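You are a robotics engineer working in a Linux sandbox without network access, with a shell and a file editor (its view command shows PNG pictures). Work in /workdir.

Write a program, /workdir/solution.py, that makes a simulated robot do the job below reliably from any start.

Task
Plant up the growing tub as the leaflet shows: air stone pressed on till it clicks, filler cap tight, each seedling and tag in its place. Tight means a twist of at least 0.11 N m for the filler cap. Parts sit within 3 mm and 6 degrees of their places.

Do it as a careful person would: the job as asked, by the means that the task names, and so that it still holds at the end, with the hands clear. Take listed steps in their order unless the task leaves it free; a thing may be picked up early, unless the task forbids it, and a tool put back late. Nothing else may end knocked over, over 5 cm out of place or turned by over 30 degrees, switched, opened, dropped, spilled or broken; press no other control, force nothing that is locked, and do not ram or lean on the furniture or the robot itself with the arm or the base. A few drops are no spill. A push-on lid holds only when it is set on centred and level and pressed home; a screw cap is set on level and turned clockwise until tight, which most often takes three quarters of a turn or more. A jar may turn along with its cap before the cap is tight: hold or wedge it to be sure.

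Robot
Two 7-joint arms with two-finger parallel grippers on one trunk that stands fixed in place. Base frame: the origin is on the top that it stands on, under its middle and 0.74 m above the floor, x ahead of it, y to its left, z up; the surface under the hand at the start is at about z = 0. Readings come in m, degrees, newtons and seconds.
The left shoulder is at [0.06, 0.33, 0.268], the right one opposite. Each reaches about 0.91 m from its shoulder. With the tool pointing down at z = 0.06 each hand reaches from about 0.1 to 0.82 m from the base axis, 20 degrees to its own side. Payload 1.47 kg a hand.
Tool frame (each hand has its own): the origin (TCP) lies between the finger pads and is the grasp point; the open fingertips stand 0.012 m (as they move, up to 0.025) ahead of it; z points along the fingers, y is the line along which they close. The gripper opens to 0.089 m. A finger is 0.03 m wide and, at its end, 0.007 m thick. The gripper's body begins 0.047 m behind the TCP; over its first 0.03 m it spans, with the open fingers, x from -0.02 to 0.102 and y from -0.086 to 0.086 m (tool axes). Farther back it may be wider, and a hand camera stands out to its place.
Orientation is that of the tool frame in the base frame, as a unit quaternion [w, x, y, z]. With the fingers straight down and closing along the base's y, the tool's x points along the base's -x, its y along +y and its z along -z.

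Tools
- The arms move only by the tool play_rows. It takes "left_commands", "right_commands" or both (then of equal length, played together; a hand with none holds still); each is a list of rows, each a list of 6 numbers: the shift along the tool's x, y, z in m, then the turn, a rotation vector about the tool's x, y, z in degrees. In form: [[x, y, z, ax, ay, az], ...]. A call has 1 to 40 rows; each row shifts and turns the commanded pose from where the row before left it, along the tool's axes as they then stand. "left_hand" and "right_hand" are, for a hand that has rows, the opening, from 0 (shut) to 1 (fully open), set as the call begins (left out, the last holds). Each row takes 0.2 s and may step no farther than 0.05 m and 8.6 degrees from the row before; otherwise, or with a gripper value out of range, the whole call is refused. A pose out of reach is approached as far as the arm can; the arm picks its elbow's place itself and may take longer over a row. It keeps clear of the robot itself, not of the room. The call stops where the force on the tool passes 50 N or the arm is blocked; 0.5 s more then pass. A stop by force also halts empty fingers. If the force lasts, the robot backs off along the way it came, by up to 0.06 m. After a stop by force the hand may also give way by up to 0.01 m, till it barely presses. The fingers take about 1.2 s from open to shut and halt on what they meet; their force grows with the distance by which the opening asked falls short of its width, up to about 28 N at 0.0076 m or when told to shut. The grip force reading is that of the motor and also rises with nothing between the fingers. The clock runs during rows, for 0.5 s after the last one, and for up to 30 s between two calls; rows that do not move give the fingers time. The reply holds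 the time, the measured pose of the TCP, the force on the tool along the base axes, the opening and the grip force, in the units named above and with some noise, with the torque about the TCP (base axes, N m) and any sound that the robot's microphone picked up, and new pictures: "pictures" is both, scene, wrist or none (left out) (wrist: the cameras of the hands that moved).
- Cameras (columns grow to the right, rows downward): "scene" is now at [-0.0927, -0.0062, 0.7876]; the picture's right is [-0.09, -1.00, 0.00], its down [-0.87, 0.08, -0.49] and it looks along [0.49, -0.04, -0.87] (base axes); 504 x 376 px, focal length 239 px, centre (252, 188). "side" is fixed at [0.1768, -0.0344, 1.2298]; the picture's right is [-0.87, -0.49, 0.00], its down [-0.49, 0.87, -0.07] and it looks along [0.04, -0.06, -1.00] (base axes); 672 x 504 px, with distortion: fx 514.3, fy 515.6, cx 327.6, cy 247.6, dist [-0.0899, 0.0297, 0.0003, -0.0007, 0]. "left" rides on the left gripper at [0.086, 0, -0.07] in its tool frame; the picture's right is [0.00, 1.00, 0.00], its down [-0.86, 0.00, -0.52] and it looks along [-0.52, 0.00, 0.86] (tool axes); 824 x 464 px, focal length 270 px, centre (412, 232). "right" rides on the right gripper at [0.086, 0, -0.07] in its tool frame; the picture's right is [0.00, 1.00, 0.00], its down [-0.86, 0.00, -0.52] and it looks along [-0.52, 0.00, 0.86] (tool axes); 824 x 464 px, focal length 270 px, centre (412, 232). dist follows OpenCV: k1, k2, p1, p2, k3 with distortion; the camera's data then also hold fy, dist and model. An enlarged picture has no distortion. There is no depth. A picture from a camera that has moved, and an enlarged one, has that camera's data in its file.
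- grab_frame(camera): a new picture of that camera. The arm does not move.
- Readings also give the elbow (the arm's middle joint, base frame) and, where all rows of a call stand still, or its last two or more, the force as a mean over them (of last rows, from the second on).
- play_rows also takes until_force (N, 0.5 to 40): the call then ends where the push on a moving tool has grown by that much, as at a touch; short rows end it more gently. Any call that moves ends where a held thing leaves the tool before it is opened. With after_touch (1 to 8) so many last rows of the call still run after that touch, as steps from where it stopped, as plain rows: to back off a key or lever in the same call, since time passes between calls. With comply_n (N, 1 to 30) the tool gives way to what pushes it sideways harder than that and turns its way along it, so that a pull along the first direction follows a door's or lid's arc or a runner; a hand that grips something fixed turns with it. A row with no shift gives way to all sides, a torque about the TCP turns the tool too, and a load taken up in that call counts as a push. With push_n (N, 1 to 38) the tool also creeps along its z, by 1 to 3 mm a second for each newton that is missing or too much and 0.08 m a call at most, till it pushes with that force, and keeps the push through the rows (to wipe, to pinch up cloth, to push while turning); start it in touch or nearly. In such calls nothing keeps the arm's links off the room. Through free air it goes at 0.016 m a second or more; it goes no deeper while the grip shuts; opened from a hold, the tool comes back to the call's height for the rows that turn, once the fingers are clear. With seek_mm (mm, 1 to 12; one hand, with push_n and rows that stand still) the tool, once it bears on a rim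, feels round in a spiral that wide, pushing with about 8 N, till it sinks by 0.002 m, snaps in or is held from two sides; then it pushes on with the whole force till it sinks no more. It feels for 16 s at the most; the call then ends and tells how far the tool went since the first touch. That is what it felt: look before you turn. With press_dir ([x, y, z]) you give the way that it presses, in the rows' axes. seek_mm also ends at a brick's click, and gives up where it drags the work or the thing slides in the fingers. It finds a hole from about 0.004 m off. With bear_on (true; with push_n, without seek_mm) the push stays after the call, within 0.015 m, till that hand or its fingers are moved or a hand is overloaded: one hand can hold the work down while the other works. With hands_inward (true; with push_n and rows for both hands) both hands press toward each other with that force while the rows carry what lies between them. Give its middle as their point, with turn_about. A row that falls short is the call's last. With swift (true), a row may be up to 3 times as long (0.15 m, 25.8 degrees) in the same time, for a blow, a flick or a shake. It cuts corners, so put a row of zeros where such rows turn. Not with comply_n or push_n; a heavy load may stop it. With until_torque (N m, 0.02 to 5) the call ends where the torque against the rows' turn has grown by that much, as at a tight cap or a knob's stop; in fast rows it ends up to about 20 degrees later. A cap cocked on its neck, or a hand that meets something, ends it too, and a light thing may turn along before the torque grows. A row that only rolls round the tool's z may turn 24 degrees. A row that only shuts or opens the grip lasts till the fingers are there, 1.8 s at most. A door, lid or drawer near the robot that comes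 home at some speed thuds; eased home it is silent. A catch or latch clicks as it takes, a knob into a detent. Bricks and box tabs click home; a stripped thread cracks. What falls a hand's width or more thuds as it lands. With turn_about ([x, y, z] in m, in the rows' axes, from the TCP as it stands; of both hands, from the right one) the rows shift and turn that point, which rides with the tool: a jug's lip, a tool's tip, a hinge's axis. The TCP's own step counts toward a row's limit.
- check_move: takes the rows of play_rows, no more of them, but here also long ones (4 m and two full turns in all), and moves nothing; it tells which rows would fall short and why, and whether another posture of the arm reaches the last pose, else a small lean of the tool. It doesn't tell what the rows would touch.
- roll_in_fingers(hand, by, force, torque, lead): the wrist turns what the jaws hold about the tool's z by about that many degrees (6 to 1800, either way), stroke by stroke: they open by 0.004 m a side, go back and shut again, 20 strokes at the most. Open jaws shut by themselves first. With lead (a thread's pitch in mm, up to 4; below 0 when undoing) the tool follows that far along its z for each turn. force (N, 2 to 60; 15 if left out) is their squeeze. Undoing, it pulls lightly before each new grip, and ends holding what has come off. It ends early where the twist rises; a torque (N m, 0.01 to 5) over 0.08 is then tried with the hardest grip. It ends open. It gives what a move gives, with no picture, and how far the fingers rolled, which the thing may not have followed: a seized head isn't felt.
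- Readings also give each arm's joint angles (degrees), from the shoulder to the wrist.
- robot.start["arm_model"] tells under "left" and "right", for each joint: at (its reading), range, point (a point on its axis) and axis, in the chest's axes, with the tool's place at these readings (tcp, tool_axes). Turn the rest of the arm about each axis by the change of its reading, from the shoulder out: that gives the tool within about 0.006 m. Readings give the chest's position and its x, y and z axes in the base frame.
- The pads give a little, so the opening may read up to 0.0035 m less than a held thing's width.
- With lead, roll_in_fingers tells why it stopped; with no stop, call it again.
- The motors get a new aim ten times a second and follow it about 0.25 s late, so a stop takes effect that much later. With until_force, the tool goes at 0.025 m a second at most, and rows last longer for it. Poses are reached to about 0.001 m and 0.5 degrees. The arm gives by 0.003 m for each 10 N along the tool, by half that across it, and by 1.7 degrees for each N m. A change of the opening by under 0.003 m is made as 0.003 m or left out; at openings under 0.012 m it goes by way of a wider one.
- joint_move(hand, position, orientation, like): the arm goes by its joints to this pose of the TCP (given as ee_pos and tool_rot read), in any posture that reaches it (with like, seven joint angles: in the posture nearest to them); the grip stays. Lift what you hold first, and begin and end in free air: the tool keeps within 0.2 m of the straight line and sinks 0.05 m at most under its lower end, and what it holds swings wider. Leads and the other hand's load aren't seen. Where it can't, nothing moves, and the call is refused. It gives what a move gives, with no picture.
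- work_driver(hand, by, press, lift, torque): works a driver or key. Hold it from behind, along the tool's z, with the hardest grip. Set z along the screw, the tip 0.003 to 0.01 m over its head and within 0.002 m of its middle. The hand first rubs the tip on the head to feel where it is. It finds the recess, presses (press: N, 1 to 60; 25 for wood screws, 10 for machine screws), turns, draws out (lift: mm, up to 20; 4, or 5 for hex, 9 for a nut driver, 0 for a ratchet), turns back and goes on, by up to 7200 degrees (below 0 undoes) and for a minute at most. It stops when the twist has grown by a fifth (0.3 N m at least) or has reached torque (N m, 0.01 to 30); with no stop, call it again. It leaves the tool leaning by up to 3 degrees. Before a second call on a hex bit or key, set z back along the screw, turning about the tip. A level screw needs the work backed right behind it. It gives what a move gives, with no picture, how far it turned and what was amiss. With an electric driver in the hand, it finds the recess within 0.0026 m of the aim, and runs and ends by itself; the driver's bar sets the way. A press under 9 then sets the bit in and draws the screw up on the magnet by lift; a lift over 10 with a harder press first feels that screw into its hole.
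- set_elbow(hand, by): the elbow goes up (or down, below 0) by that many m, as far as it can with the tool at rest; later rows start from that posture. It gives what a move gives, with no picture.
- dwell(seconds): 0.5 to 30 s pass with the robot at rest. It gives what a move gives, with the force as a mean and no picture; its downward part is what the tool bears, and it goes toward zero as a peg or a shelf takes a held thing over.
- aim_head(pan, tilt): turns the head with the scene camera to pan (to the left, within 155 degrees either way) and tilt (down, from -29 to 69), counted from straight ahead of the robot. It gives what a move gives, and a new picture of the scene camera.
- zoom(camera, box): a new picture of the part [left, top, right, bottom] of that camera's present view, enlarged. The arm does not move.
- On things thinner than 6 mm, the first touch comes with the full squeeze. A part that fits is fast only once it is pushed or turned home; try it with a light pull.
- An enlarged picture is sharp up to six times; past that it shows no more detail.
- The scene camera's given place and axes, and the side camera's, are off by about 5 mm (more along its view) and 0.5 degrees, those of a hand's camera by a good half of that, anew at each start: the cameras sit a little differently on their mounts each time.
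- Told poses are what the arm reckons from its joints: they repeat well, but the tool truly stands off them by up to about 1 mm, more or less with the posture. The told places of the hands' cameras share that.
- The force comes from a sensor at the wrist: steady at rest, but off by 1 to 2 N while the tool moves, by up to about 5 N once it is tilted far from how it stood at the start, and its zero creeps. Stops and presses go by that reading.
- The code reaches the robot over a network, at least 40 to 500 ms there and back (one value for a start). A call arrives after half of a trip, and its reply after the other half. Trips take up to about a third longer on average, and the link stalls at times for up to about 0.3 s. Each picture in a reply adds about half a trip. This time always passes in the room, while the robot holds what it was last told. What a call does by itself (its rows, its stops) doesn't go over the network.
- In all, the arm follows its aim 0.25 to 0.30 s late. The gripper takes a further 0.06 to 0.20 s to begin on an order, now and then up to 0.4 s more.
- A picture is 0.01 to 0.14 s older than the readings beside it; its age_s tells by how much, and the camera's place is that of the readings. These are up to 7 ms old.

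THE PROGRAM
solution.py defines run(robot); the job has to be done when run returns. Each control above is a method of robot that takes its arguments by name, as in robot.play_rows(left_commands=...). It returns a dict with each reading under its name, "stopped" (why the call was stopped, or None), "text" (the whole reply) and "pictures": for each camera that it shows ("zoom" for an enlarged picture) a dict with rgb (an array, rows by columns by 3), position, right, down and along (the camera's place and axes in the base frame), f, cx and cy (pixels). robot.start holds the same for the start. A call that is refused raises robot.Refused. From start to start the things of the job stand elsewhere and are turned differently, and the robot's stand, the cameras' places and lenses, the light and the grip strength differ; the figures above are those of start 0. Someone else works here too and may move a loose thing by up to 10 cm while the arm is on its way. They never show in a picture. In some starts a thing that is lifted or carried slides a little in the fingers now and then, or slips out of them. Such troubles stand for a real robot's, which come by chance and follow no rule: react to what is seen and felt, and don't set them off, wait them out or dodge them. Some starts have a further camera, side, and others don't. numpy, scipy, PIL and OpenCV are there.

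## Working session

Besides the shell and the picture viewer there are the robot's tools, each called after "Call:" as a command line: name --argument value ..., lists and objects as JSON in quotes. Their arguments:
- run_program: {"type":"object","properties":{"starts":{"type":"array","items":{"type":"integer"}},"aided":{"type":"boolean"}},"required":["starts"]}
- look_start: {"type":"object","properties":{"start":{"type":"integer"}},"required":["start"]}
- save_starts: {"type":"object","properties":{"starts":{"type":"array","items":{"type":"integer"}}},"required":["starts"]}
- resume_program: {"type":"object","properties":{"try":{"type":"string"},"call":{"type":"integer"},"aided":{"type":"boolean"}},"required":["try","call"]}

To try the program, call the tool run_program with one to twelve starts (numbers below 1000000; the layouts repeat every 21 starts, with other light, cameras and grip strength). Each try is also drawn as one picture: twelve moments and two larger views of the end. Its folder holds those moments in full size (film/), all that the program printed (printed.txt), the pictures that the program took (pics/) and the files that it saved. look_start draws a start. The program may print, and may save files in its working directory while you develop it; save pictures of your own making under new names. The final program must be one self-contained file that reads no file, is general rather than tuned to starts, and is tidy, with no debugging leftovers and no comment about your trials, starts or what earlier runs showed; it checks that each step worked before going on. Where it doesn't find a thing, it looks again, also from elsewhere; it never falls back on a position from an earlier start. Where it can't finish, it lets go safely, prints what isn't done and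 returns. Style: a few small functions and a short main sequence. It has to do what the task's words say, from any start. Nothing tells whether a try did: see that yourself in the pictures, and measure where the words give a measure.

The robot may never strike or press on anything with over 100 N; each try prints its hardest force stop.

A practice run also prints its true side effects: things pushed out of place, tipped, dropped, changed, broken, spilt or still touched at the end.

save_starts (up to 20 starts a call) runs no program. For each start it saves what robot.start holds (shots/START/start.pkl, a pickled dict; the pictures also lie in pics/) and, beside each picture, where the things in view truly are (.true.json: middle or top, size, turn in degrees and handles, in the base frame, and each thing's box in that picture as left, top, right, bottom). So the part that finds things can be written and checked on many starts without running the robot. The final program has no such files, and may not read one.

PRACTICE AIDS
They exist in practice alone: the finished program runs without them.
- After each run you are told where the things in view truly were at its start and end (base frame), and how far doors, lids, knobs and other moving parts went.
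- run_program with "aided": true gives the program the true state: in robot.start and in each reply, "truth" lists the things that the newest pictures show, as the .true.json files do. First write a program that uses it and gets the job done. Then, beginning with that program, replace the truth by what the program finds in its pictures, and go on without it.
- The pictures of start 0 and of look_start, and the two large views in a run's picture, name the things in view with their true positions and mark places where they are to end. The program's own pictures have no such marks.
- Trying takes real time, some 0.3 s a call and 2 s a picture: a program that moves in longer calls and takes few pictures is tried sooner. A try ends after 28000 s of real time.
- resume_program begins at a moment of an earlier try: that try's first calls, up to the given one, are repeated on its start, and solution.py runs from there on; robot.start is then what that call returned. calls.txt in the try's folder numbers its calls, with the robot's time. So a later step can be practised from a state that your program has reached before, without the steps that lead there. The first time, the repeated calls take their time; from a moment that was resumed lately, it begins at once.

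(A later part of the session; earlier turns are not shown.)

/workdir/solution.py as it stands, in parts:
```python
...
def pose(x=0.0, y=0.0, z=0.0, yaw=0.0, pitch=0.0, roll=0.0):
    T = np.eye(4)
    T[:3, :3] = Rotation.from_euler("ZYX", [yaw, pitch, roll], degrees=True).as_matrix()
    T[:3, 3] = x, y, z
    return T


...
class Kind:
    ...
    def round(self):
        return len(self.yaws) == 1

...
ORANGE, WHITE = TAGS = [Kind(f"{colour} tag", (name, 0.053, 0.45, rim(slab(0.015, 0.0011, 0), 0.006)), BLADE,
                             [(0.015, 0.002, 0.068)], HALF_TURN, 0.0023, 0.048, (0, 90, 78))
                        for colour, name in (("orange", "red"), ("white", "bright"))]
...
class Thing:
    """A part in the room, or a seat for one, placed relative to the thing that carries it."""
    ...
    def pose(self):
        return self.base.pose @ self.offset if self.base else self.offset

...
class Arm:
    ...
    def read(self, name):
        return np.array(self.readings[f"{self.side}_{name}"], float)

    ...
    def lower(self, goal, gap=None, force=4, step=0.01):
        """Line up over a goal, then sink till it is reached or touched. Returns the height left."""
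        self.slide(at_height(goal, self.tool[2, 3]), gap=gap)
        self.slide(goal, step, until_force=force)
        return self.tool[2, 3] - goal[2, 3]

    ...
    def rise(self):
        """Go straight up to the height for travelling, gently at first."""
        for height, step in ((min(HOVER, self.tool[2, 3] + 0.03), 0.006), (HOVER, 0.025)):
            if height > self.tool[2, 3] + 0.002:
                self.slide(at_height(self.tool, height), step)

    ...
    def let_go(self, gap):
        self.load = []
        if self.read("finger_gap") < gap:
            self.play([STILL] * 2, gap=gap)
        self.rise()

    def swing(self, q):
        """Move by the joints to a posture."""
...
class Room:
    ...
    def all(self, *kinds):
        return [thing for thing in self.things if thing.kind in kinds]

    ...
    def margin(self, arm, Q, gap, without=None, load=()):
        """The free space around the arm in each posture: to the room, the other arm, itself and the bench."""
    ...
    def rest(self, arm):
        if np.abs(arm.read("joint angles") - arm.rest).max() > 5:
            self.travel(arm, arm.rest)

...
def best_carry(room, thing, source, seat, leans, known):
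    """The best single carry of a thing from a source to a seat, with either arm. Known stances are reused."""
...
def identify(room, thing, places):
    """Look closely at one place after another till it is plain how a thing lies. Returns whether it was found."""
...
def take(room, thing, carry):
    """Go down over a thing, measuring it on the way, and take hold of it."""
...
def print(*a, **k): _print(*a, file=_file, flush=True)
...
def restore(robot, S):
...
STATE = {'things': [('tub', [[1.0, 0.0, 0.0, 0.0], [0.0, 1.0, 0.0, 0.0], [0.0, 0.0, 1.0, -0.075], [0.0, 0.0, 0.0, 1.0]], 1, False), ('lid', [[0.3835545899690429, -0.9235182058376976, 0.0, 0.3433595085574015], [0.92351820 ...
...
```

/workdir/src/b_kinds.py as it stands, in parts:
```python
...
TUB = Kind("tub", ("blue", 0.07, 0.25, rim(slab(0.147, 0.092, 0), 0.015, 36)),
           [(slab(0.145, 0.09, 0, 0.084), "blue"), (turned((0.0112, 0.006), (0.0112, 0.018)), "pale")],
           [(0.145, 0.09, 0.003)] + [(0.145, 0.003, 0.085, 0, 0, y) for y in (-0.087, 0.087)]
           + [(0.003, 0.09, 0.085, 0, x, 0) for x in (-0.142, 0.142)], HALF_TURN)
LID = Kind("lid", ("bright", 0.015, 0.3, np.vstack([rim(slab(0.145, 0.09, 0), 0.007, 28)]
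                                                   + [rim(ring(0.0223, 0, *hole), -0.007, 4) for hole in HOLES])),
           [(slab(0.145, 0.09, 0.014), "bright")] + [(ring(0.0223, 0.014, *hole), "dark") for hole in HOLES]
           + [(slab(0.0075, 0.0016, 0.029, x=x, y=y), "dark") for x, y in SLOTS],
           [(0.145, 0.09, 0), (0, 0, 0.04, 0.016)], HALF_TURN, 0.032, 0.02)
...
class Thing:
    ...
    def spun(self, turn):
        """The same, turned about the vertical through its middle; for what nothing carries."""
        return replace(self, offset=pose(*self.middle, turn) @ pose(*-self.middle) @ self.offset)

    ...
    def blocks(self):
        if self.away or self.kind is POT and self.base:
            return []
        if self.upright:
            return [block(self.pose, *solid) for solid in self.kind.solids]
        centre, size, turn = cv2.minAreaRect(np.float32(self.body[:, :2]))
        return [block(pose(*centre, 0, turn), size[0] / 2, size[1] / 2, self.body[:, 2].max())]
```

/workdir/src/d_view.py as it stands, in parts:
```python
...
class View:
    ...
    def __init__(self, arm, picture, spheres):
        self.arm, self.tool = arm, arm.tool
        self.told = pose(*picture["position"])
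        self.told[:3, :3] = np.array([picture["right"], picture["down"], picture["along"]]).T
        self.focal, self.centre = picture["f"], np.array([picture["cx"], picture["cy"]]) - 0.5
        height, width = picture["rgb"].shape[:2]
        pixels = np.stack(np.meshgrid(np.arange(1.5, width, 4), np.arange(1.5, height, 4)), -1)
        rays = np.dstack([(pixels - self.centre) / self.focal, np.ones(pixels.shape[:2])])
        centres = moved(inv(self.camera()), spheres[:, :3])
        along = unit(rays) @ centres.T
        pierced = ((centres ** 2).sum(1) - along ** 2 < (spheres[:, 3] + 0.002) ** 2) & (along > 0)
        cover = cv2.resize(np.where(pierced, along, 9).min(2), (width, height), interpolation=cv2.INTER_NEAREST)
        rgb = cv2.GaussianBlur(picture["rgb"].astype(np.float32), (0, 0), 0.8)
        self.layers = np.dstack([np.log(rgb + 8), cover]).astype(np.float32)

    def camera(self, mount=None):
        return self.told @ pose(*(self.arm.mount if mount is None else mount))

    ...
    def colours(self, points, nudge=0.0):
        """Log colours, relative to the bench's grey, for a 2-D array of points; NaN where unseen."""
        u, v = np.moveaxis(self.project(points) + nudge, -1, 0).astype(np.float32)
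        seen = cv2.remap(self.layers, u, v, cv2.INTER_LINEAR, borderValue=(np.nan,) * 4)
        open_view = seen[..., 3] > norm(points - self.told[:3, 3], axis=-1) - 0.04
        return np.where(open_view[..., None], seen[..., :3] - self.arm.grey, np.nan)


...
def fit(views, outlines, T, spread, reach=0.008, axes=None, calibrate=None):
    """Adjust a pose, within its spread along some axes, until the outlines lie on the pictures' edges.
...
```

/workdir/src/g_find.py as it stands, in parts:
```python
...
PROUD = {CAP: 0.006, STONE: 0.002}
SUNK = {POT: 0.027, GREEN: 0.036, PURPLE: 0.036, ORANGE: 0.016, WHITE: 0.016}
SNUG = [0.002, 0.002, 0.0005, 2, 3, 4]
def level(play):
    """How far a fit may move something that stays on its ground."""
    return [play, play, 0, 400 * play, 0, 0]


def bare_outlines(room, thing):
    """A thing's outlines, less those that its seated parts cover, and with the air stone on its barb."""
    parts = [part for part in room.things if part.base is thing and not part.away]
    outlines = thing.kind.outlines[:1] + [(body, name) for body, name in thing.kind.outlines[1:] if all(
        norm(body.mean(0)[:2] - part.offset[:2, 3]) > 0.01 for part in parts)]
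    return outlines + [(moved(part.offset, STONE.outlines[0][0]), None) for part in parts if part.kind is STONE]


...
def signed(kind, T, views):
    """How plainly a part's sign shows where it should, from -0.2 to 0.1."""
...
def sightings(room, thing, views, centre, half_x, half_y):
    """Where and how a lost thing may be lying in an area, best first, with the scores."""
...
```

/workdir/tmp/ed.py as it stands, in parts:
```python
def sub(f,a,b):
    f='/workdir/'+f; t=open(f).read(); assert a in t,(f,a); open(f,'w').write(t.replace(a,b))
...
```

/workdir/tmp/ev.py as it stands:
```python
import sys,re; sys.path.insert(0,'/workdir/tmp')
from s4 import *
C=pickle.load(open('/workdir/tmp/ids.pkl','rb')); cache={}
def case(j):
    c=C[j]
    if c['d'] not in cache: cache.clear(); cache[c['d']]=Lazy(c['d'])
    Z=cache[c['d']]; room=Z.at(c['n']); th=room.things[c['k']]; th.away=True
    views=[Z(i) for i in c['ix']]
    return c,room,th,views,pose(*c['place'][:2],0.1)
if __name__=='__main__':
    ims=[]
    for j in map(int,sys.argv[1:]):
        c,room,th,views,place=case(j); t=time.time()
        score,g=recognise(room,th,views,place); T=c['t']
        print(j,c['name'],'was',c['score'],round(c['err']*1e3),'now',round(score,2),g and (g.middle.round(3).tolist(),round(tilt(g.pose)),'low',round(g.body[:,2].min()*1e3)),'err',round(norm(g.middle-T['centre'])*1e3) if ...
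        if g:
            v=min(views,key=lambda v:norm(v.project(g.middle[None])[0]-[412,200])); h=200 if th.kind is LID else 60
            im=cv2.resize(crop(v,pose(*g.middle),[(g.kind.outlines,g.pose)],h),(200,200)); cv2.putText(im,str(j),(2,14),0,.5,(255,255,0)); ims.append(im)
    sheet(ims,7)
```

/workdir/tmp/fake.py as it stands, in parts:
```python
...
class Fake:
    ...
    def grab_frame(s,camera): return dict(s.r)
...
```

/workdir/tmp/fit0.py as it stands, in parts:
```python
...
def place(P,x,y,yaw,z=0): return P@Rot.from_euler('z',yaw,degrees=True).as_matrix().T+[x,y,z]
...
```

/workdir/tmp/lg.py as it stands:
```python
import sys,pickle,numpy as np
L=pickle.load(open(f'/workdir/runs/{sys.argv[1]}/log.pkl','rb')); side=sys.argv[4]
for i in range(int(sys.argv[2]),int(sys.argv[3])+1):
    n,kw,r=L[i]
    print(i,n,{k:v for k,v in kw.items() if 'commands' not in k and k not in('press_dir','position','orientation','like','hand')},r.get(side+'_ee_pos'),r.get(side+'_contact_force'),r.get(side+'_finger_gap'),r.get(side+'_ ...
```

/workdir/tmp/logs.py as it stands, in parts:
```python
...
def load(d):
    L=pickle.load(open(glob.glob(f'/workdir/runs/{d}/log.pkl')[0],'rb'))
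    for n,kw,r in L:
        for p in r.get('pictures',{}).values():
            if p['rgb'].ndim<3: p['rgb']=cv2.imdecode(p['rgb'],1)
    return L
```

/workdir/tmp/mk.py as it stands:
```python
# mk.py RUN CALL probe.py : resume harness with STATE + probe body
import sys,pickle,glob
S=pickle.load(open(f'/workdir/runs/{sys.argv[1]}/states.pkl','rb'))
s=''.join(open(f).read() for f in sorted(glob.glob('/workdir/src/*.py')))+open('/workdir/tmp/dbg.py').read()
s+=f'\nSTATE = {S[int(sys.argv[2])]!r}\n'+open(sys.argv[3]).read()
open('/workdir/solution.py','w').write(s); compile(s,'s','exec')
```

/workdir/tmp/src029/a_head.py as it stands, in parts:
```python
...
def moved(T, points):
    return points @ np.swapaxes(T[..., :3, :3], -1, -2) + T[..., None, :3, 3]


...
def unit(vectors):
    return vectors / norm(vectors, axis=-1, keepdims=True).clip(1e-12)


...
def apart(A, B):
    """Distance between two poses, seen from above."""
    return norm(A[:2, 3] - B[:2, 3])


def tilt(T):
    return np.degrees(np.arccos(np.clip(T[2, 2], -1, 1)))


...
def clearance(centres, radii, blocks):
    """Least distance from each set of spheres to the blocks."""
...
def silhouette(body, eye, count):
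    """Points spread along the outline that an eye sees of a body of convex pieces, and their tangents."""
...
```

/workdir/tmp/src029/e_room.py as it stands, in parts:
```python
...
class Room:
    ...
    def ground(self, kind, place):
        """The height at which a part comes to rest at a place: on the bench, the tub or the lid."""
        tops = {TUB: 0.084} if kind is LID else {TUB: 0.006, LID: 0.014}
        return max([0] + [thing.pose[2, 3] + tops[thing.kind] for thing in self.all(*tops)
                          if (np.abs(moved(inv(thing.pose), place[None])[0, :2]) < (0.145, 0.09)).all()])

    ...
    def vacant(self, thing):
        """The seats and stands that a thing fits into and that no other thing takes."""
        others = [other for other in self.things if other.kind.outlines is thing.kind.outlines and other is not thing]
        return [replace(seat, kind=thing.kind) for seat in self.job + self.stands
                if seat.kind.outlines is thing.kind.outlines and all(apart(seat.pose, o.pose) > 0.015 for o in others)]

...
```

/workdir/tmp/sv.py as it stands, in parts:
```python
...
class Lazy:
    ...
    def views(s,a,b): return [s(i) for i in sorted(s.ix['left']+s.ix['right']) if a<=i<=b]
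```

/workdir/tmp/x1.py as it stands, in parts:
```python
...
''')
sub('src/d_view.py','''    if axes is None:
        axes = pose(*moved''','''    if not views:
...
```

```bash
cd /workdir; cat runs/038_start1/notes.txt | grep -v "locate\|changed by as" | cut -c1-200 | head -60
```

```text
[0] CARRY orange tag right 90.0 -> 0.0 lean 12.0 78.0 11.01 26.0
     [16] t=498.6 joint_move the held thing left the tool; the commanded p ['heard: thud']
SETBACK something slipped out of the right hand
truth [0.31, -0.042, 0.001]
[40] identify orange tag d=[  77.6   59.9 -192.8] -45.0/90.0 ERR=[ 0.5 -0.2  0.1] tilt 90 yaw -0.3 0.91 6 
[40] CARRY orange tag left 90.0 -> 90.0 lean 36.0 36.0 4.7 13.0
[57] in hand orange tag d=[-1.1 -0.5 -0.1] 1.2/90.8 ERR=[-0.2  0.3 -0.7] tilt 90 yaw -0.5 [0.94]
[60] in hand orange tag d=[-1.2 -0.1  4.7] 1.3/94.1 ERR=[0.1 0.4 1.2] tilt 89 yaw -1.0 [0.98]
[62] short orange tag d=[-0.4 -0.3 -0.5] 0.0/90.1
[66] check orange tag d=[ 0.2 -1.6  0.8] 0.9/91.5 ERR=[ 0.4 -1.3  1. ] tilt 90 yaw -0.5 1.0
[87] identify orange tag d=[ 0.1 -1.5 -1. ] 0.0/90.0 ERR=[ 0.3 -1.3  0.1] tilt 90 yaw -0.5 0.93 6 
[87] CARRY orange tag right 90.0 -> 0.0 lean 12.0 78.0 8.63 26.0
[104] in hand orange tag d=[ 2.  -0.7 -0.3] -1.1/1.2 ERR=[ 1.1  0.1 -0.7] tilt 1 yaw -0.5 [0.9032]
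[107] in hand orange tag d=[ 2.  -0.9 -0.7] -1.0/0.6 ERR=[ 1.5  0.1 -1.2] tilt 2 yaw -1.4 [0.9032]
[109] short orange tag d=[ 1.8  0.5 -1.1] 0.0/0.1
[110] short orange tag d=[ 2.2  0.3 -1.1] -0.1/0.5
[114] check orange tag d=[-2.   1.8  0.1] 0.5/4.4 ERR=[0.5 0.4 0. ] tilt 2 yaw 0.1 0.8
[135] identify orange tag d=[0. 0. 0.] -0.0/0.0 ERR=[-0.   0.7  0. ] tilt 2 yaw -0.5 0.86 6 lid
DONE 0
truth [0.24, 0.042, 0.001]
[178] identify orange tag d=[151.2   7.3 -12.9] -76.2/90.0 ERR=[0.2 0.1 0.1] tilt 90 yaw -0.2 0.94 6 
[178] CARRY orange tag left 90.0 -> 0.0 lean 12.0 78.0 10.16 26.0
   REFUSED joint_move it found no way there; nothing moved [2.546707752576333, 22.525027325778538, 70.04313734270198, 128.32209746434617, -124.32327854563856, 66.6168066419693, 131.32753385663105]
   REFUSED joint_move it found no way there; nothing moved [2.546707752576333, 22.525027325778538, 70.04313734270198, 128.32209746434617, -124.32327854563856, 66.6168066419693, 131.32753385663105]
   REFUSED joint_move it found no way there; nothing moved [2.546707752576333, 22.525027325778538, 70.04313734270198, 128.32209746434617, -124.32327854563856, 66.6168066419693, 131.32753385663105]
   REFUSED joint_move it found no way there; nothing moved [2.546707752576333, 22.525027325778538, 70.04313734270198, 128.32209746434617, -124.32327854563856, 66.6168066419693, 131.32753385663105]
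[198] in hand orange tag d=[ 2.3  1.  -0.2] -3.2/90.6 ERR=[ 0.8 -0.  -0.1] tilt 91 yaw -1.4 [0.9]
[201] in hand orange tag d=[ 0.1  1.4 -0.2] -3.4/89.4 ERR=[-0.6  0.1 -0.1] tilt 90 yaw -1.1 [0.8788]
[203] short orange tag d=[0.8 1.1 1.1] -0.0/90.2
SETBACK the left arm finds no way there
truth [0.241, 0.043, 0.001]
[229] identify orange tag d=[ 0.4  2.3 -1.3] -3.3/90.0 ERR=[-0.   0.1  0.1] tilt 90 yaw 0.6 0.96 6 
[229] CARRY orange tag left 90.0 -> 90.0 lean 12.0 12.0 6.59 26.0
[246] in hand orange tag d=[0.3 0.1 1.3] -3.0/91.9 ERR=[-1.1 -0.4  0.8] tilt 90 yaw -0.3 [0.81]
[249] in hand orange tag d=[0.3 0.6 0.4] -3.2/89.9 ERR=[-0.8  0.1 -0.7] tilt 89 yaw -0.3 [0.8384]
[251] short orange tag d=[ 1.1 -0.3 -1. ] -0.1/89.9
[255] check orange tag d=[2.2 0.2 2.7] 1.1/94.5 ERR=[-0.8  0.   1.1] tilt 90 yaw 0.1 1.0
[277] identify orange tag d=[ 3.   0.4 -1. ] 0.0/90.0 ERR=[-0.1  0.3  0.1] tilt 90 yaw 0.3 0.94 6 
[277] CARRY orange tag right 90.0 -> 0.0 lean 24.0 66.0 9.59 26.0
     [292] t=1214.9 joint_move the held thing left the tool; the commanded p []
     [293] t=1216.8 play_rows None ['heard: thud']
SETBACK something slipped out of the right hand
truth [0.487, -0.274, 0.001]
Traceback (most recent call last):
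  File "solution.py", line 1467, in run
    try: _run(REC)
         ~~~~^^^^^
  File "solution.py", line 1508, in _run
    plant(room); print('DONE', k)
    ~~~~~^^^^^^
  File "solution.py", line 1395, in plant
    advance(room, seat)
    ~~~~~~~^^^^^^^^^^^^
  File "solution.py", line 1481, in advance
    return _advance(room, seat)
  File "solution.py", line 1356, in advance
    return regroup(room)
  File "solution.py", line 1501, in regroup
    if not X or not identify(room, tag, [pose(*X[0]['centre'])]): raise SystemError('lost')
                    ~~~~~~~~^^^^^^^^^^^^^^^^^^^^^^^^^^^^^^^^^^^^
```

```bash
cd /workdir; for a in 11 99 286; do python3 tmp/lg.py 038_start1 $((a+1)) $((a+6)) right | cut -c1-170; echo; done; python3 tmp/lg.py 038_start1 188 197 left | cut -c1-170
cat > tmp/probe_flat3.py <<'EOF'

LIMIT = 230
def _run(robot):
    room = restore(robot, STATE); tag = [t for t in room.all(ORANGE) if not t.base][0]
    for step in (10, 10, 25, 25, 10, 200, 200):
        carry = best_carry(room, tag, tag, Thing(ORANGE, pose(0.36, 0.0, 0.1)), (12, -12), {})
        if not carry.arm: print('no carry'); return
        arm = carry.arm
        try:
            take(room, tag, carry); arm.rise(); print('TOOK', step, carry.first.round(), carry.last.round())
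            for a, b in ((carry.first, carry.last), (carry.last, carry.first)):
                if room.margin(arm, np.linspace(a, b, 30), 0.03).min() < 0: print('blocked'); break
                for q in np.linspace(a, b, 1 + int(np.ceil(np.abs(a - b).max() / step)))[1:]: arm.swing(q)
                print('   ok', arm.readings['t'], arm.read('finger_gap'))
            arm.lower(pose(z=0.002) @ tag.pose @ carry.grip); arm.let_go(0.05)
        except Setback as e:
            print('LOST', e, arm.read('joint angles')); arm.let_go(0.05); room.rest(arm); REC.grab_frame(camera="scene")
            X = [t for t in REC.truth if 'tag' in t['name'] and 'holder' not in t['name'] and t['tilt'] > 20]
            if not X or not identify(room, tag, [pose(*X[0]['centre'])]): return
EOF
python3 tmp/mk.py 028_start1 154 tmp/probe_flat3.py && wc -l solution.py
```

```text
12 play_rows {} [0.2236, -0.0614, 0.027] [-1.5, -3.1, 13.1] 0.038 1.8 None 
13 play_rows {'right_hand': 0.0} [0.2245, -0.0612, 0.0276] [-2.3, -5.2, 21.3] 0.0299 27.7 None 
14 play_rows {} [0.2229, -0.0622, 0.055] [0.8, 0.3, 0.6] 0.0299 28.1 None 
15 play_rows {} [0.2227, -0.062, 0.249] [0.3, 0.4, 0.5] 0.0299 27.8 None 
16 joint_move {} [0.2652, -0.0999, 0.24] [-0.3, 1.0, 1.3] 0.0 21.3 stopped (right hand): the held thing lef [40, -26, 17, 139, -9, 75, -57]
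17 play_rows {'right_hand': 0.48405121916239685} [0.2674, -0.1005, 0.2405] [0.5, 0.5, 0.0] 0.0429 0.1 None 

100 play_rows {'right_hand': 0.0} [0.3572, 0.0202, 0.0277] [-0.4, 0.4, 7.5] 0.0299 26.0 None 
101 play_rows {} [0.3568, 0.0196, 0.0543] [1.0, -0.2, 0.4] 0.0299 26.2 None 
102 play_rows {} [0.357, 0.0208, 0.2501] [0.7, 0.0, 0.6] 0.0299 26.5 None 
103 joint_move {} [0.3254, -0.1326, 0.2501] [1.0, 0.0, 0.3] 0.0299 25.4 None [12, -48, 65, 161, -46, 54, 121]
104 grab_frame {'camera': 'right'} None None None None None 
105 play_rows {} [0.3276, -0.1335, 0.2499] [0.8, 0.4, -0.1] 0.0299 25.7 None 

287 play_rows {'push_n': 4} [0.3638, -0.0338, 0.0283] [-0.4, -0.8, 4.3] 0.0372 1.1 None 
288 play_rows {} [0.3638, -0.0338, 0.0283] [-0.4, -0.8, 4.3] 0.0372 1.1 None 
289 play_rows {'right_hand': 0.0} [0.3639, -0.033, 0.0292] [-0.3, -0.8, 7.6] 0.0299 27.8 None 
290 play_rows {} [0.3634, -0.0336, 0.0561] [0.7, 0.3, 0.3] 0.0299 27.8 None 
291 play_rows {} [0.3634, -0.0333, 0.2506] [0.9, 0.2, 0.4] 0.0299 27.9 None 
292 joint_move {} [0.4051, -0.1611, 0.2523] [0.5, 0.4, 0.2] 0.0 20.8 stopped (right hand): the held thing lef [-5, -48, 52, 161, -47, 30, 104]

188 play_rows {'until_force': 4} [0.228, 0.0383, 0.0301] [0.2, -0.7, 0.6] 0.0372 0.1 None 
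189 play_rows {'push_n': 4} [0.2279, 0.0379, 0.027] [-0.8, 0.8, 4.3] 0.0372 0.0 None 
190 play_rows {} [0.228, 0.0378, 0.0269] [-1.0, 1.6, 6.9] 0.0377 0.9 None 
191 play_rows {'left_hand': 0.0} [0.2285, 0.0374, 0.0275] [-0.3, -0.2, 6.4] 0.0299 25.1 None 
192 play_rows {} [0.2271, 0.0383, 0.0552] [0.2, -0.8, 0.6] 0.0299 25.2 None 
193 play_rows {} [0.2269, 0.0386, 0.2499] [0.3, -0.6, 0.4] 0.0299 25.8 None 
194 joint_move {} [0.286, 0.0107, 0.184] [0.3, -0.3, 0.4] 0.0299 24.9 None [46, -20, 15, 149, -18, 40, -69]
195 joint_move {} [0.3313, -0.0253, 0.2105] [0.0, -0.8, 0.4] 0.0299 25.4 None [38, -19, 17, 150, -22, 21, -49]
196 joint_move {} [0.424, 0.11, 0.2729] [0.2, -0.6, 0.5] 0.0299 25.6 None [37, -28, -6, 145, -2, 38, -28]
197 joint_move {} [0.2273, 0.0384, 0.2497] [0.6, -0.7, 0.6] 0.0299 25.1 None [59, -29, 8, 142, -9, 65, -97]
1513 solution.py
```

Call:
resume_program --try "028_start1" --call 154 --aided true

```text
start 1: the program ran to its end; ended at 848 s after 230 calls; force stops 0; side effects: none; picture: runs/039_start1/film.png
truly, at the start (base frame, m): growing tub middle [0.336, -0.268, 0.043], turned 68.0 degrees; tub lid middle [0.471, 0.109, 0.02], turned -62.0 degrees; net pot middle [0.359, -0.498, 0.018], turned -101.0 degrees; green basil seedling middle [0.293, -0.707, 0.039], turned -35.0 degrees; control tag middle [0.455, -0.674, 0.046], turned -90.0 degrees; net pot middle [0.098, -0.44, 0.018], turned 131.0 degrees; green basil seedling middle [0.185, -0.608, 0.039], turned -156.0 degrees; experiment tag middle [0.455, -0.578, 0.046], turned -90.0 degrees; net pot middle [0.323, -0.622, 0.018], turned 157.0 degrees; purple basil seedling middle [0.103, -0.713, 0.039], turned -120.0 degrees; control tag middle [0.455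, -0.626, 0.046], turned -90.0 degrees; net pot middle [0.206, -0.792, 0.018], turned 145.0 degrees; purple basil seedling middle [0.624, -0.613, 0.039], turned -85.0 degrees; experiment tag middle [0.455, -0.722, 0.046], turned -90.0 degrees; air stone middle [0.271, 0.11, 0.015], turned -100.0 degrees; filler cap middle [0.095, 0.033, 0.009], turned 100.0 degrees
truly, at the end (base frame, m): growing tub middle [0.336, -0.268, 0.043], turned 68.0 degrees; tub lid middle [0.568, 0.098, 0.02], turned -62.0 degrees; net pot middle [0.359, -0.498, 0.018], turned -101.0 degrees; green basil seedling middle [0.293, -0.707, 0.039], turned -35.0 degrees; control tag middle [0.455, -0.674, 0.046], turned -90.0 degrees; net pot middle [0.098, -0.44, 0.018], turned 131.0 degrees; green basil seedling middle [0.185, -0.608, 0.039], turned -156.0 degrees; experiment tag middle [0.455, -0.578, 0.046], turned -90.0 degrees; net pot middle [0.323, -0.622, 0.018], turned 157.0 degrees; purple basil seedling middle [0.103, -0.713, 0.039], turned -120.0 degrees; control tag middle [0.455, -0.626, 0.046], turned -90.0 degrees; net pot middle [0.206, -0.792, 0.018], turned 145.0 degrees; purple basil seedling middle [0.624, -0.613, 0.039], turned -85.0 degrees; experiment tag middle [0.221, -0.055, 0.001], turned 10.0 degrees; air stone middle [0.271, 0.11, 0.015], turned -100.0 degrees; filler cap middle [0.095, 0.033, 0.009], turned 100.0 degrees
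calls 231 t 848.1 real 343
```

```bash
cd /workdir; cat runs/039_start1/notes.txt | grep -v "locate\|changed by as" | cut -c1-200 | head -40
```

```text
TOOK 10 [ 59. -41.  -4. 151.   5.  60. -37.] [ 65.  63.   7.  39. -48. 148. -42.]
   ok 404.2 0.0299
   ok 420.5 0.0299
TOOK 10 [ 59. -41.  -4. 151.   5.  60. -37.] [ 65.  63.   7.  39. -48. 148. -42.]
   ok 486.4 0.0299
   ok 502.8 0.0299
TOOK 25 [ 59. -41.  -5. 151.   5.  60. -39.] [ 65.  63.   7.  39. -48. 148. -42.]
   ok 561.0 0.0299
   ok 569.3 0.0299
TOOK 25 [ 59. -41.  -5. 151.   5.  61. -41.] [ 65.  63.   7.  39. -48. 148. -42.]
   ok 627.0 0.0299
   ok 635.0 0.0299
TOOK 10 [ 59. -41.  -5. 151.   5.  61. -43.] [ 65.  63.   7.  39. -48. 148. -42.]
   ok 701.0 0.0299
   ok 717.2 0.0299
TOOK 200 [ 59. -41.  -5. 151.   5.  61. -44.] [ 65.  63.   7.  39. -48. 148. -42.]
   ok 769.7 0.0299
   ok 773.0 0.0299
TOOK 200 [ 59. -41.  -5. 151.   5.  61. -45.] [ 65.  63.   7.  39. -48. 148. -42.]
   ok 826.6 0.0299
   ok 830.0 0.0299
```

```bash
cd /workdir/tmp; python3 - <<'EOF'
import pickle,numpy as np,collections
C=pickle.load(open('ids.pkl','rb'))
P=[j for j,c in enumerate(C) if c['t']]; print(len(C),len(P))
print(collections.Counter(C[j]['name'] for j in P))
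for j in P:
    c=C[j]
    if c['score']<.85 or c['err']>.005: print(j,c['d'][-2:],c['name'][:8],c['score'],round(c['err']*1e3),c['t']['centre'],c['t']['tilt'],len(c['ix']),end=' | ')
print(); print([(j,c['name'][:4],c['score']) for j,c in enumerate(C) if not c['t'] and c['score']>.6])
EOF
```

```text
292 171
Counter({'net pot': 44, 'purple seedling': 26, 'air stone': 24, 'lid': 21, 'green seedling': 18, 'white tag': 16, 'filler cap': 14, 'orange tag': 8})
3 55 net pot 0.93 52 [0.228, -0.204, 0.022] 74 6 | 5 55 white ta 0.84 1 [0.417, -0.191, 0.001] 90 6 | 21 63 purple s 0.81 1 [0.42, -0.133, 0.017] 86 6 | 43 63 net pot 1.0 86 [0.381, 0.0, 0.081] 0 6 | 48 63 orange t 0.8 1 [0.453, -0.289, 0.046] 0 6 | 50 63 white ta 0.76 1 [0.457, -0.385, 0.046] 0 6 | 51 64 net pot 0.8 1 [0.444, -0.339, 0.022] 74 6 | 52 64 net pot 0.74 1 [0.444, -0.339, 0.022] 74 6 | 54 64 net pot 0.72 2 [0.444, -0.339, 0.022] 74 6 | 57 64 net pot 0.84 1 [0.444, -0.339, 0.022] 74 6 | 61 64 net pot 0.76 1 [0.444, -0.339, 0.022] 74 6 | 62 64 net pot 0.86 116 [0.444, -0.339, 0.022] 74 6 | 71 64 green se 0.83 1 [0.356, -0.348, 0.105] 0 6 | 82 65 net pot 0.94 109 [0.357, -0.243, 0.018] 0 6 | 94 65 net pot 1.0 86 [0.388, 0.124, 0.081] 0 6 | 101 66 lid 0.31 226 [0.39, -0.021, 0.067] 17 6 | 102 66 lid 0.32 47 [0.39, -0.021, 0.067] 17 6 | 104 66 lid 0.28 157 [0.39, -0.021, 0.067] 17 6 | 105 66 lid 0.33 47 [0.39, -0.021, 0.067] 17 6 | 106 66 lid 0.32 231 [0.394, -0.017, 0.068] 21 6 | 107 66 lid 0.33 229 [0.39, -0.017, 0.066] 17 6 | 109 66 lid 0.31 239 [0.393, -0.007, 0.065] 16 6 | 110 66 lid 0.31 242 [0.393, -0.004, 0.065] 16 6 | 111 66 lid 0.29 46 [0.394, -0.005, 0.064] 16 6 | 112 66 lid 0.35 243 [0.394, -0.004, 0.064] 16 6 | 113 66 lid 0.32 234 [0.394, -0.004, 0.064] 16 6 | 114 66 lid 0.28 46 [0.394, -0.004, 0.064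] 16 6 | 115 66 lid 0.42 243 [0.394, -0.004, 0.064] 16 6 | 116 66 lid 0.35 243 [0.394, -0.004, 0.064] 16 6 | 117 66 lid 0.31 45 [0.394, -0.004, 0.064] 16 6 | 118 66 lid 0.3 37 [0.394, -0.004, 0.064] 16 6 | 120 66 lid 0.36 44 [0.396, 0.001, 0.064] 16 6 | 121 66 lid 0.26 47 [0.396, 0.001, 0.064] 16 6 | 124 67 air ston 0.54 188 [0.226, 0.243, 0.021] 90 6 | 126 67 air ston 0.84 1 [0.226, 0.243, 0.021] 90 6 | 128 67 air ston 0.83 1 [0.226, 0.243, 0.021] 90 6 | 130 67 air ston 0.79 1 [0.226, 0.243, 0.021] 90 6 | 131 67 air ston 0.81 1 [0.226, 0.243, 0.021] 90 6 | 133 67 filler c 0.49 61 [0.327, 0.211, 0.015] 0 6 | 134 67 filler c 0.89 177 [0.327, 0.211, 0.015] 0 6 | 136 67 filler c 0.33 129 [0.327, 0.211, 0.015] 0 6 | 162 68 green se 0.81 0 [0.327, -0.192, 0.105] 0 6 | 164 68 purple s 0.57 23 [0.44, -0.59, 0.017] 86 6 | 165 68 purple s 0.51 28 [0.44, -0.59, 0.017] 86 6 | 170 69 filler c 0.49 6 [0.257, 0.128, 0.02] 90 6 | 171 69 filler c 0.88 166 [0.257, 0.128, 0.02] 90 6 | 180 69 orange t 0.81 1 [0.453, -0.327, 0.048] 11 6 | 182 69 white ta 0.77 1 [0.456, -0.273, 0.046] 1 6 | 184 70 air ston 0.74 1 [0.138, -0.304, 0.014] 90 6 | 188 70 air ston 0.72 11 [0.138, -0.304, 0.014] 90 6 | 190 70 air ston 0.62 48 [0.138, -0.304, 0.014] 90 6 | 192 70 air ston 0.81 0 [0.138, -0.304, 0.014] 90 6 | 193 70 air ston 0.68 3 [0.138, -0.304, 0.014] 90 6 | 199 70 air ston 0.67 96 [0.138, -0.304, 0.014] 90 6 | 207 70 white ta 0.84 74 [0.29, -0.515, 0.013] 77 6 | 210 70 white ta 0.55 138 [0.29, -0.515, 0.013] 77 6 | 211 70 white ta 0.45 183 [0.29, -0.515, 0.013] 77 6 | 212 70 white ta 0.56 154 [0.29, -0.515, 0.013] 77 6 | 214 70 white ta 0.43 185 [0.29, -0.515, 0.013] 77 6 | 224 70 white ta 0.52 151 [0.29, -0.515, 0.013] 77 6 | 232 71 net pot 0.84 1 [0.281, -0.272, 0.022] 74 6 | 246 71 green se 0.83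 1 [0.422, -0.334, 0.017] 86 6 | 249 71 orange t 0.86 44 [0.477, -0.233, 0.003] 93 6 | 251 72 filler c 0.77 174 [0.306, -0.004, 0.015] 180 6 | 271 72 orange t 0.56 55 [0.291, -0.245, 0.034] 0 6 | 285 94 purple s 0.59 30 [0.307, -0.08, 0.017] 86 6 | 286 94 purple s 0.84 1 [0.307, -0.08, 0.017] 86 6 | 289 94 purple s 0.41 7 [0.307, -0.08, 0.017] 86 6 | 
[(14, 'net ', 1.0), (47, 'purp', 0.72), (56, 'net ', 0.77), (60, 'net ', 0.77), (73, 'whit', 0.89), (79, 'net ', 1.0), (80, 'net ', 0.98), (87, 'purp', 0.97), (92, 'net ', 1.0), (93, 'gree', 1.06), (95, 'gree', 0.85), (129, 'air ', 0.61), (137, 'fill', 0.79), (154, 'net ', 0.99), (156, 'net ', 0.99), (163, 'net ', 0.97), (168, 'purp', 0.64), (175, 'net ', 1.0), (178, 'oran', 0.84), (187, 'air ', 0.72), (201, 'net ', 1.0), (209, 'whit', 0.77), (235, 'gree', 0.64), (242, 'gree', 0.66), (247, 'oran', 0.95), (253, 'fill', 0.68), (255, 'fill', 0.91), (256, 'fill', 0.91), (258, 'net ', 0.95)]
```

```bash
cd /workdir; python3 - <<'EOF'
import sys; sys.path.insert(0,'tmp')
from ed import *
sub('src/d_view.py','''        self.layers = np.dstack([np.log(rgb + 8), cover]).astype(np.float32)
''','''        self.layers, self.screens = np.dstack([np.log(rgb + 8), cover]).astype(np.float32), []
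''')
sub('src/d_view.py','''        open_view = seen[..., 3] > norm(points - self.told[:3, 3], axis=-1) - 0.04
''','''        sight = self.told[:3, 3] - points
        open_view = seen[..., 3] > norm(sight, axis=-1) - 0.04
        if self.screens:
            steps = points[..., None, :] + unit(sight)[..., None, :] * np.arange(0.004, 0.14, 0.005)[:, None]
            open_view &= clearance(steps, 0, self.screens) > 0
''')
EOF
cat > tmp/ev2.py <<'EOF'
import sys; sys.path.insert(0,'/workdir/tmp')
from ev import *
def inside(kind,T,views):
    out=[]
    for v in views:
        body=moved(T,kind.outlines[0][0]); P=silhouette(body,v.camera()[:3,3],24)[0]; c=body.reshape(-1,3).mean(0)
        if kind in TAGS: P=moved(T,np.array([[x,0,z] for x in (-.012,-.006,0,.006,.012) for z in (.041,.053,.065)]))
        else: P=0.6*P+0.4*c
        out.append(v.colours(P[None])[0])
    return out
def feats(room,thing,views,place):
    kind, half = thing.kind, 0.09 + thing.kind.radius
    guesses = [replace(seat, offset=seat.offset @ pose(z=PROUD.get(kind, 0), pitch=lean))
               for seat in room.vacant(thing) if seat.base and apart(seat.pose, place) < half
               for lean in ((0, -7, 7) if kind in TAGS else (0,))]
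    for base in {guess.base for guess in guesses if kind is not LID}:
        base.offset = fit(views, bare_outlines(room, base), base.pose, level(0.01), 0.01)[0]
    for v in views: v.screens=[s for o in room.all(TUB,LID) if o is not thing for s in o.blocks()]
    for _, guess in sightings(room, thing, views, place[:2, 3], half, half)[:12]:
        lying = kind.round and 1 < tilt(guess.pose) < 179
        guesses += [guess.spun(turn) for turn in ((0, 45, 90, 135) if lying else (0,))]
    out=[]
    for k,guess in enumerate(guesses):
        for ps,spread in enumerate((level(0.001 if guess.base else 0.006),SNUG if guess.base else [0.006] * 3 + [10] * 3)):
            floor = SUNK.get(guess.kind, 0) if guess.base else 0
            outlines = [(np.maximum(body, [-1, -1, floor]), None) for body, _ in guess.kind.outlines]
            T, shares = fit(views, outlines, guess.pose, spread, 0.004 + spread[0]); t=Thing(kind,T)
            vis=[np.isfinite(v.colours(silhouette(moved(T,outlines[0][0]),v.camera()[:3,3],40)[0][None])).all(2).mean() for v in views]
            out.append(dict(k=k,ps=ps,base=bool(guess.base),T=T,G=guess.pose,shares=shares,vis=np.array(vis),sign=signed(kind,T,views),mid=t.middle,low=t.body[:,2].min()-room.ground(kind,t.middle),col=inside(kind,T,views),
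                gap=clearance(t.body[None,::3],0,views[0].screens)[0] if views[0].screens else 1))
    return out
if __name__=='__main__':
    part=int(sys.argv[1]); rng=np.random.default_rng(0)
    J=[j for j,c in enumerate(C) if c['name']!='lid' and ((c['t'] and (c['score']<.87 or c['err']>.005 or rng.random()<.3)) or (not c['t'] and c['score']>.5))]
    J=J[:len(J)//2] if part==0 else J[len(J)//2:]; R={}
    for j in J:
        t0=time.time(); c,room,th,views,place=case(j); R[j]=feats(room,th,views,place); print(j,len(J),len(R[j]),round(time.time()-t0),flush=True)
        pickle.dump(R,open(f'/workdir/tmp/feat{part}.pkl','wb'))
EOF
cd tmp; export OMP_NUM_THREADS=1 OPENBLAS_NUM_THREADS=1; (nohup python3 ev2.py 0 > f0.out 2>&1 &); (nohup python3 ev2.py 1 > f1.out 2>&1 &); sleep 90; cat f0.out f1.out; free -m; cd ..; sh build.sh
```

```text
1 76 72 16
2 76 72 15
3 76 60 13
4 76 78 16
5 76 24 6
6 76 24 6
7 76 42 9
9 76 24 6
161 76 62 15
162 76 68 16
163 76 72 15
164 76 66 16
165 76 72 15
               total        used        free      shared  buff/cache   available
Mem:            3987         906        2756          13         563        3080
Swap:              0           0           0
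1496 solution.py
```

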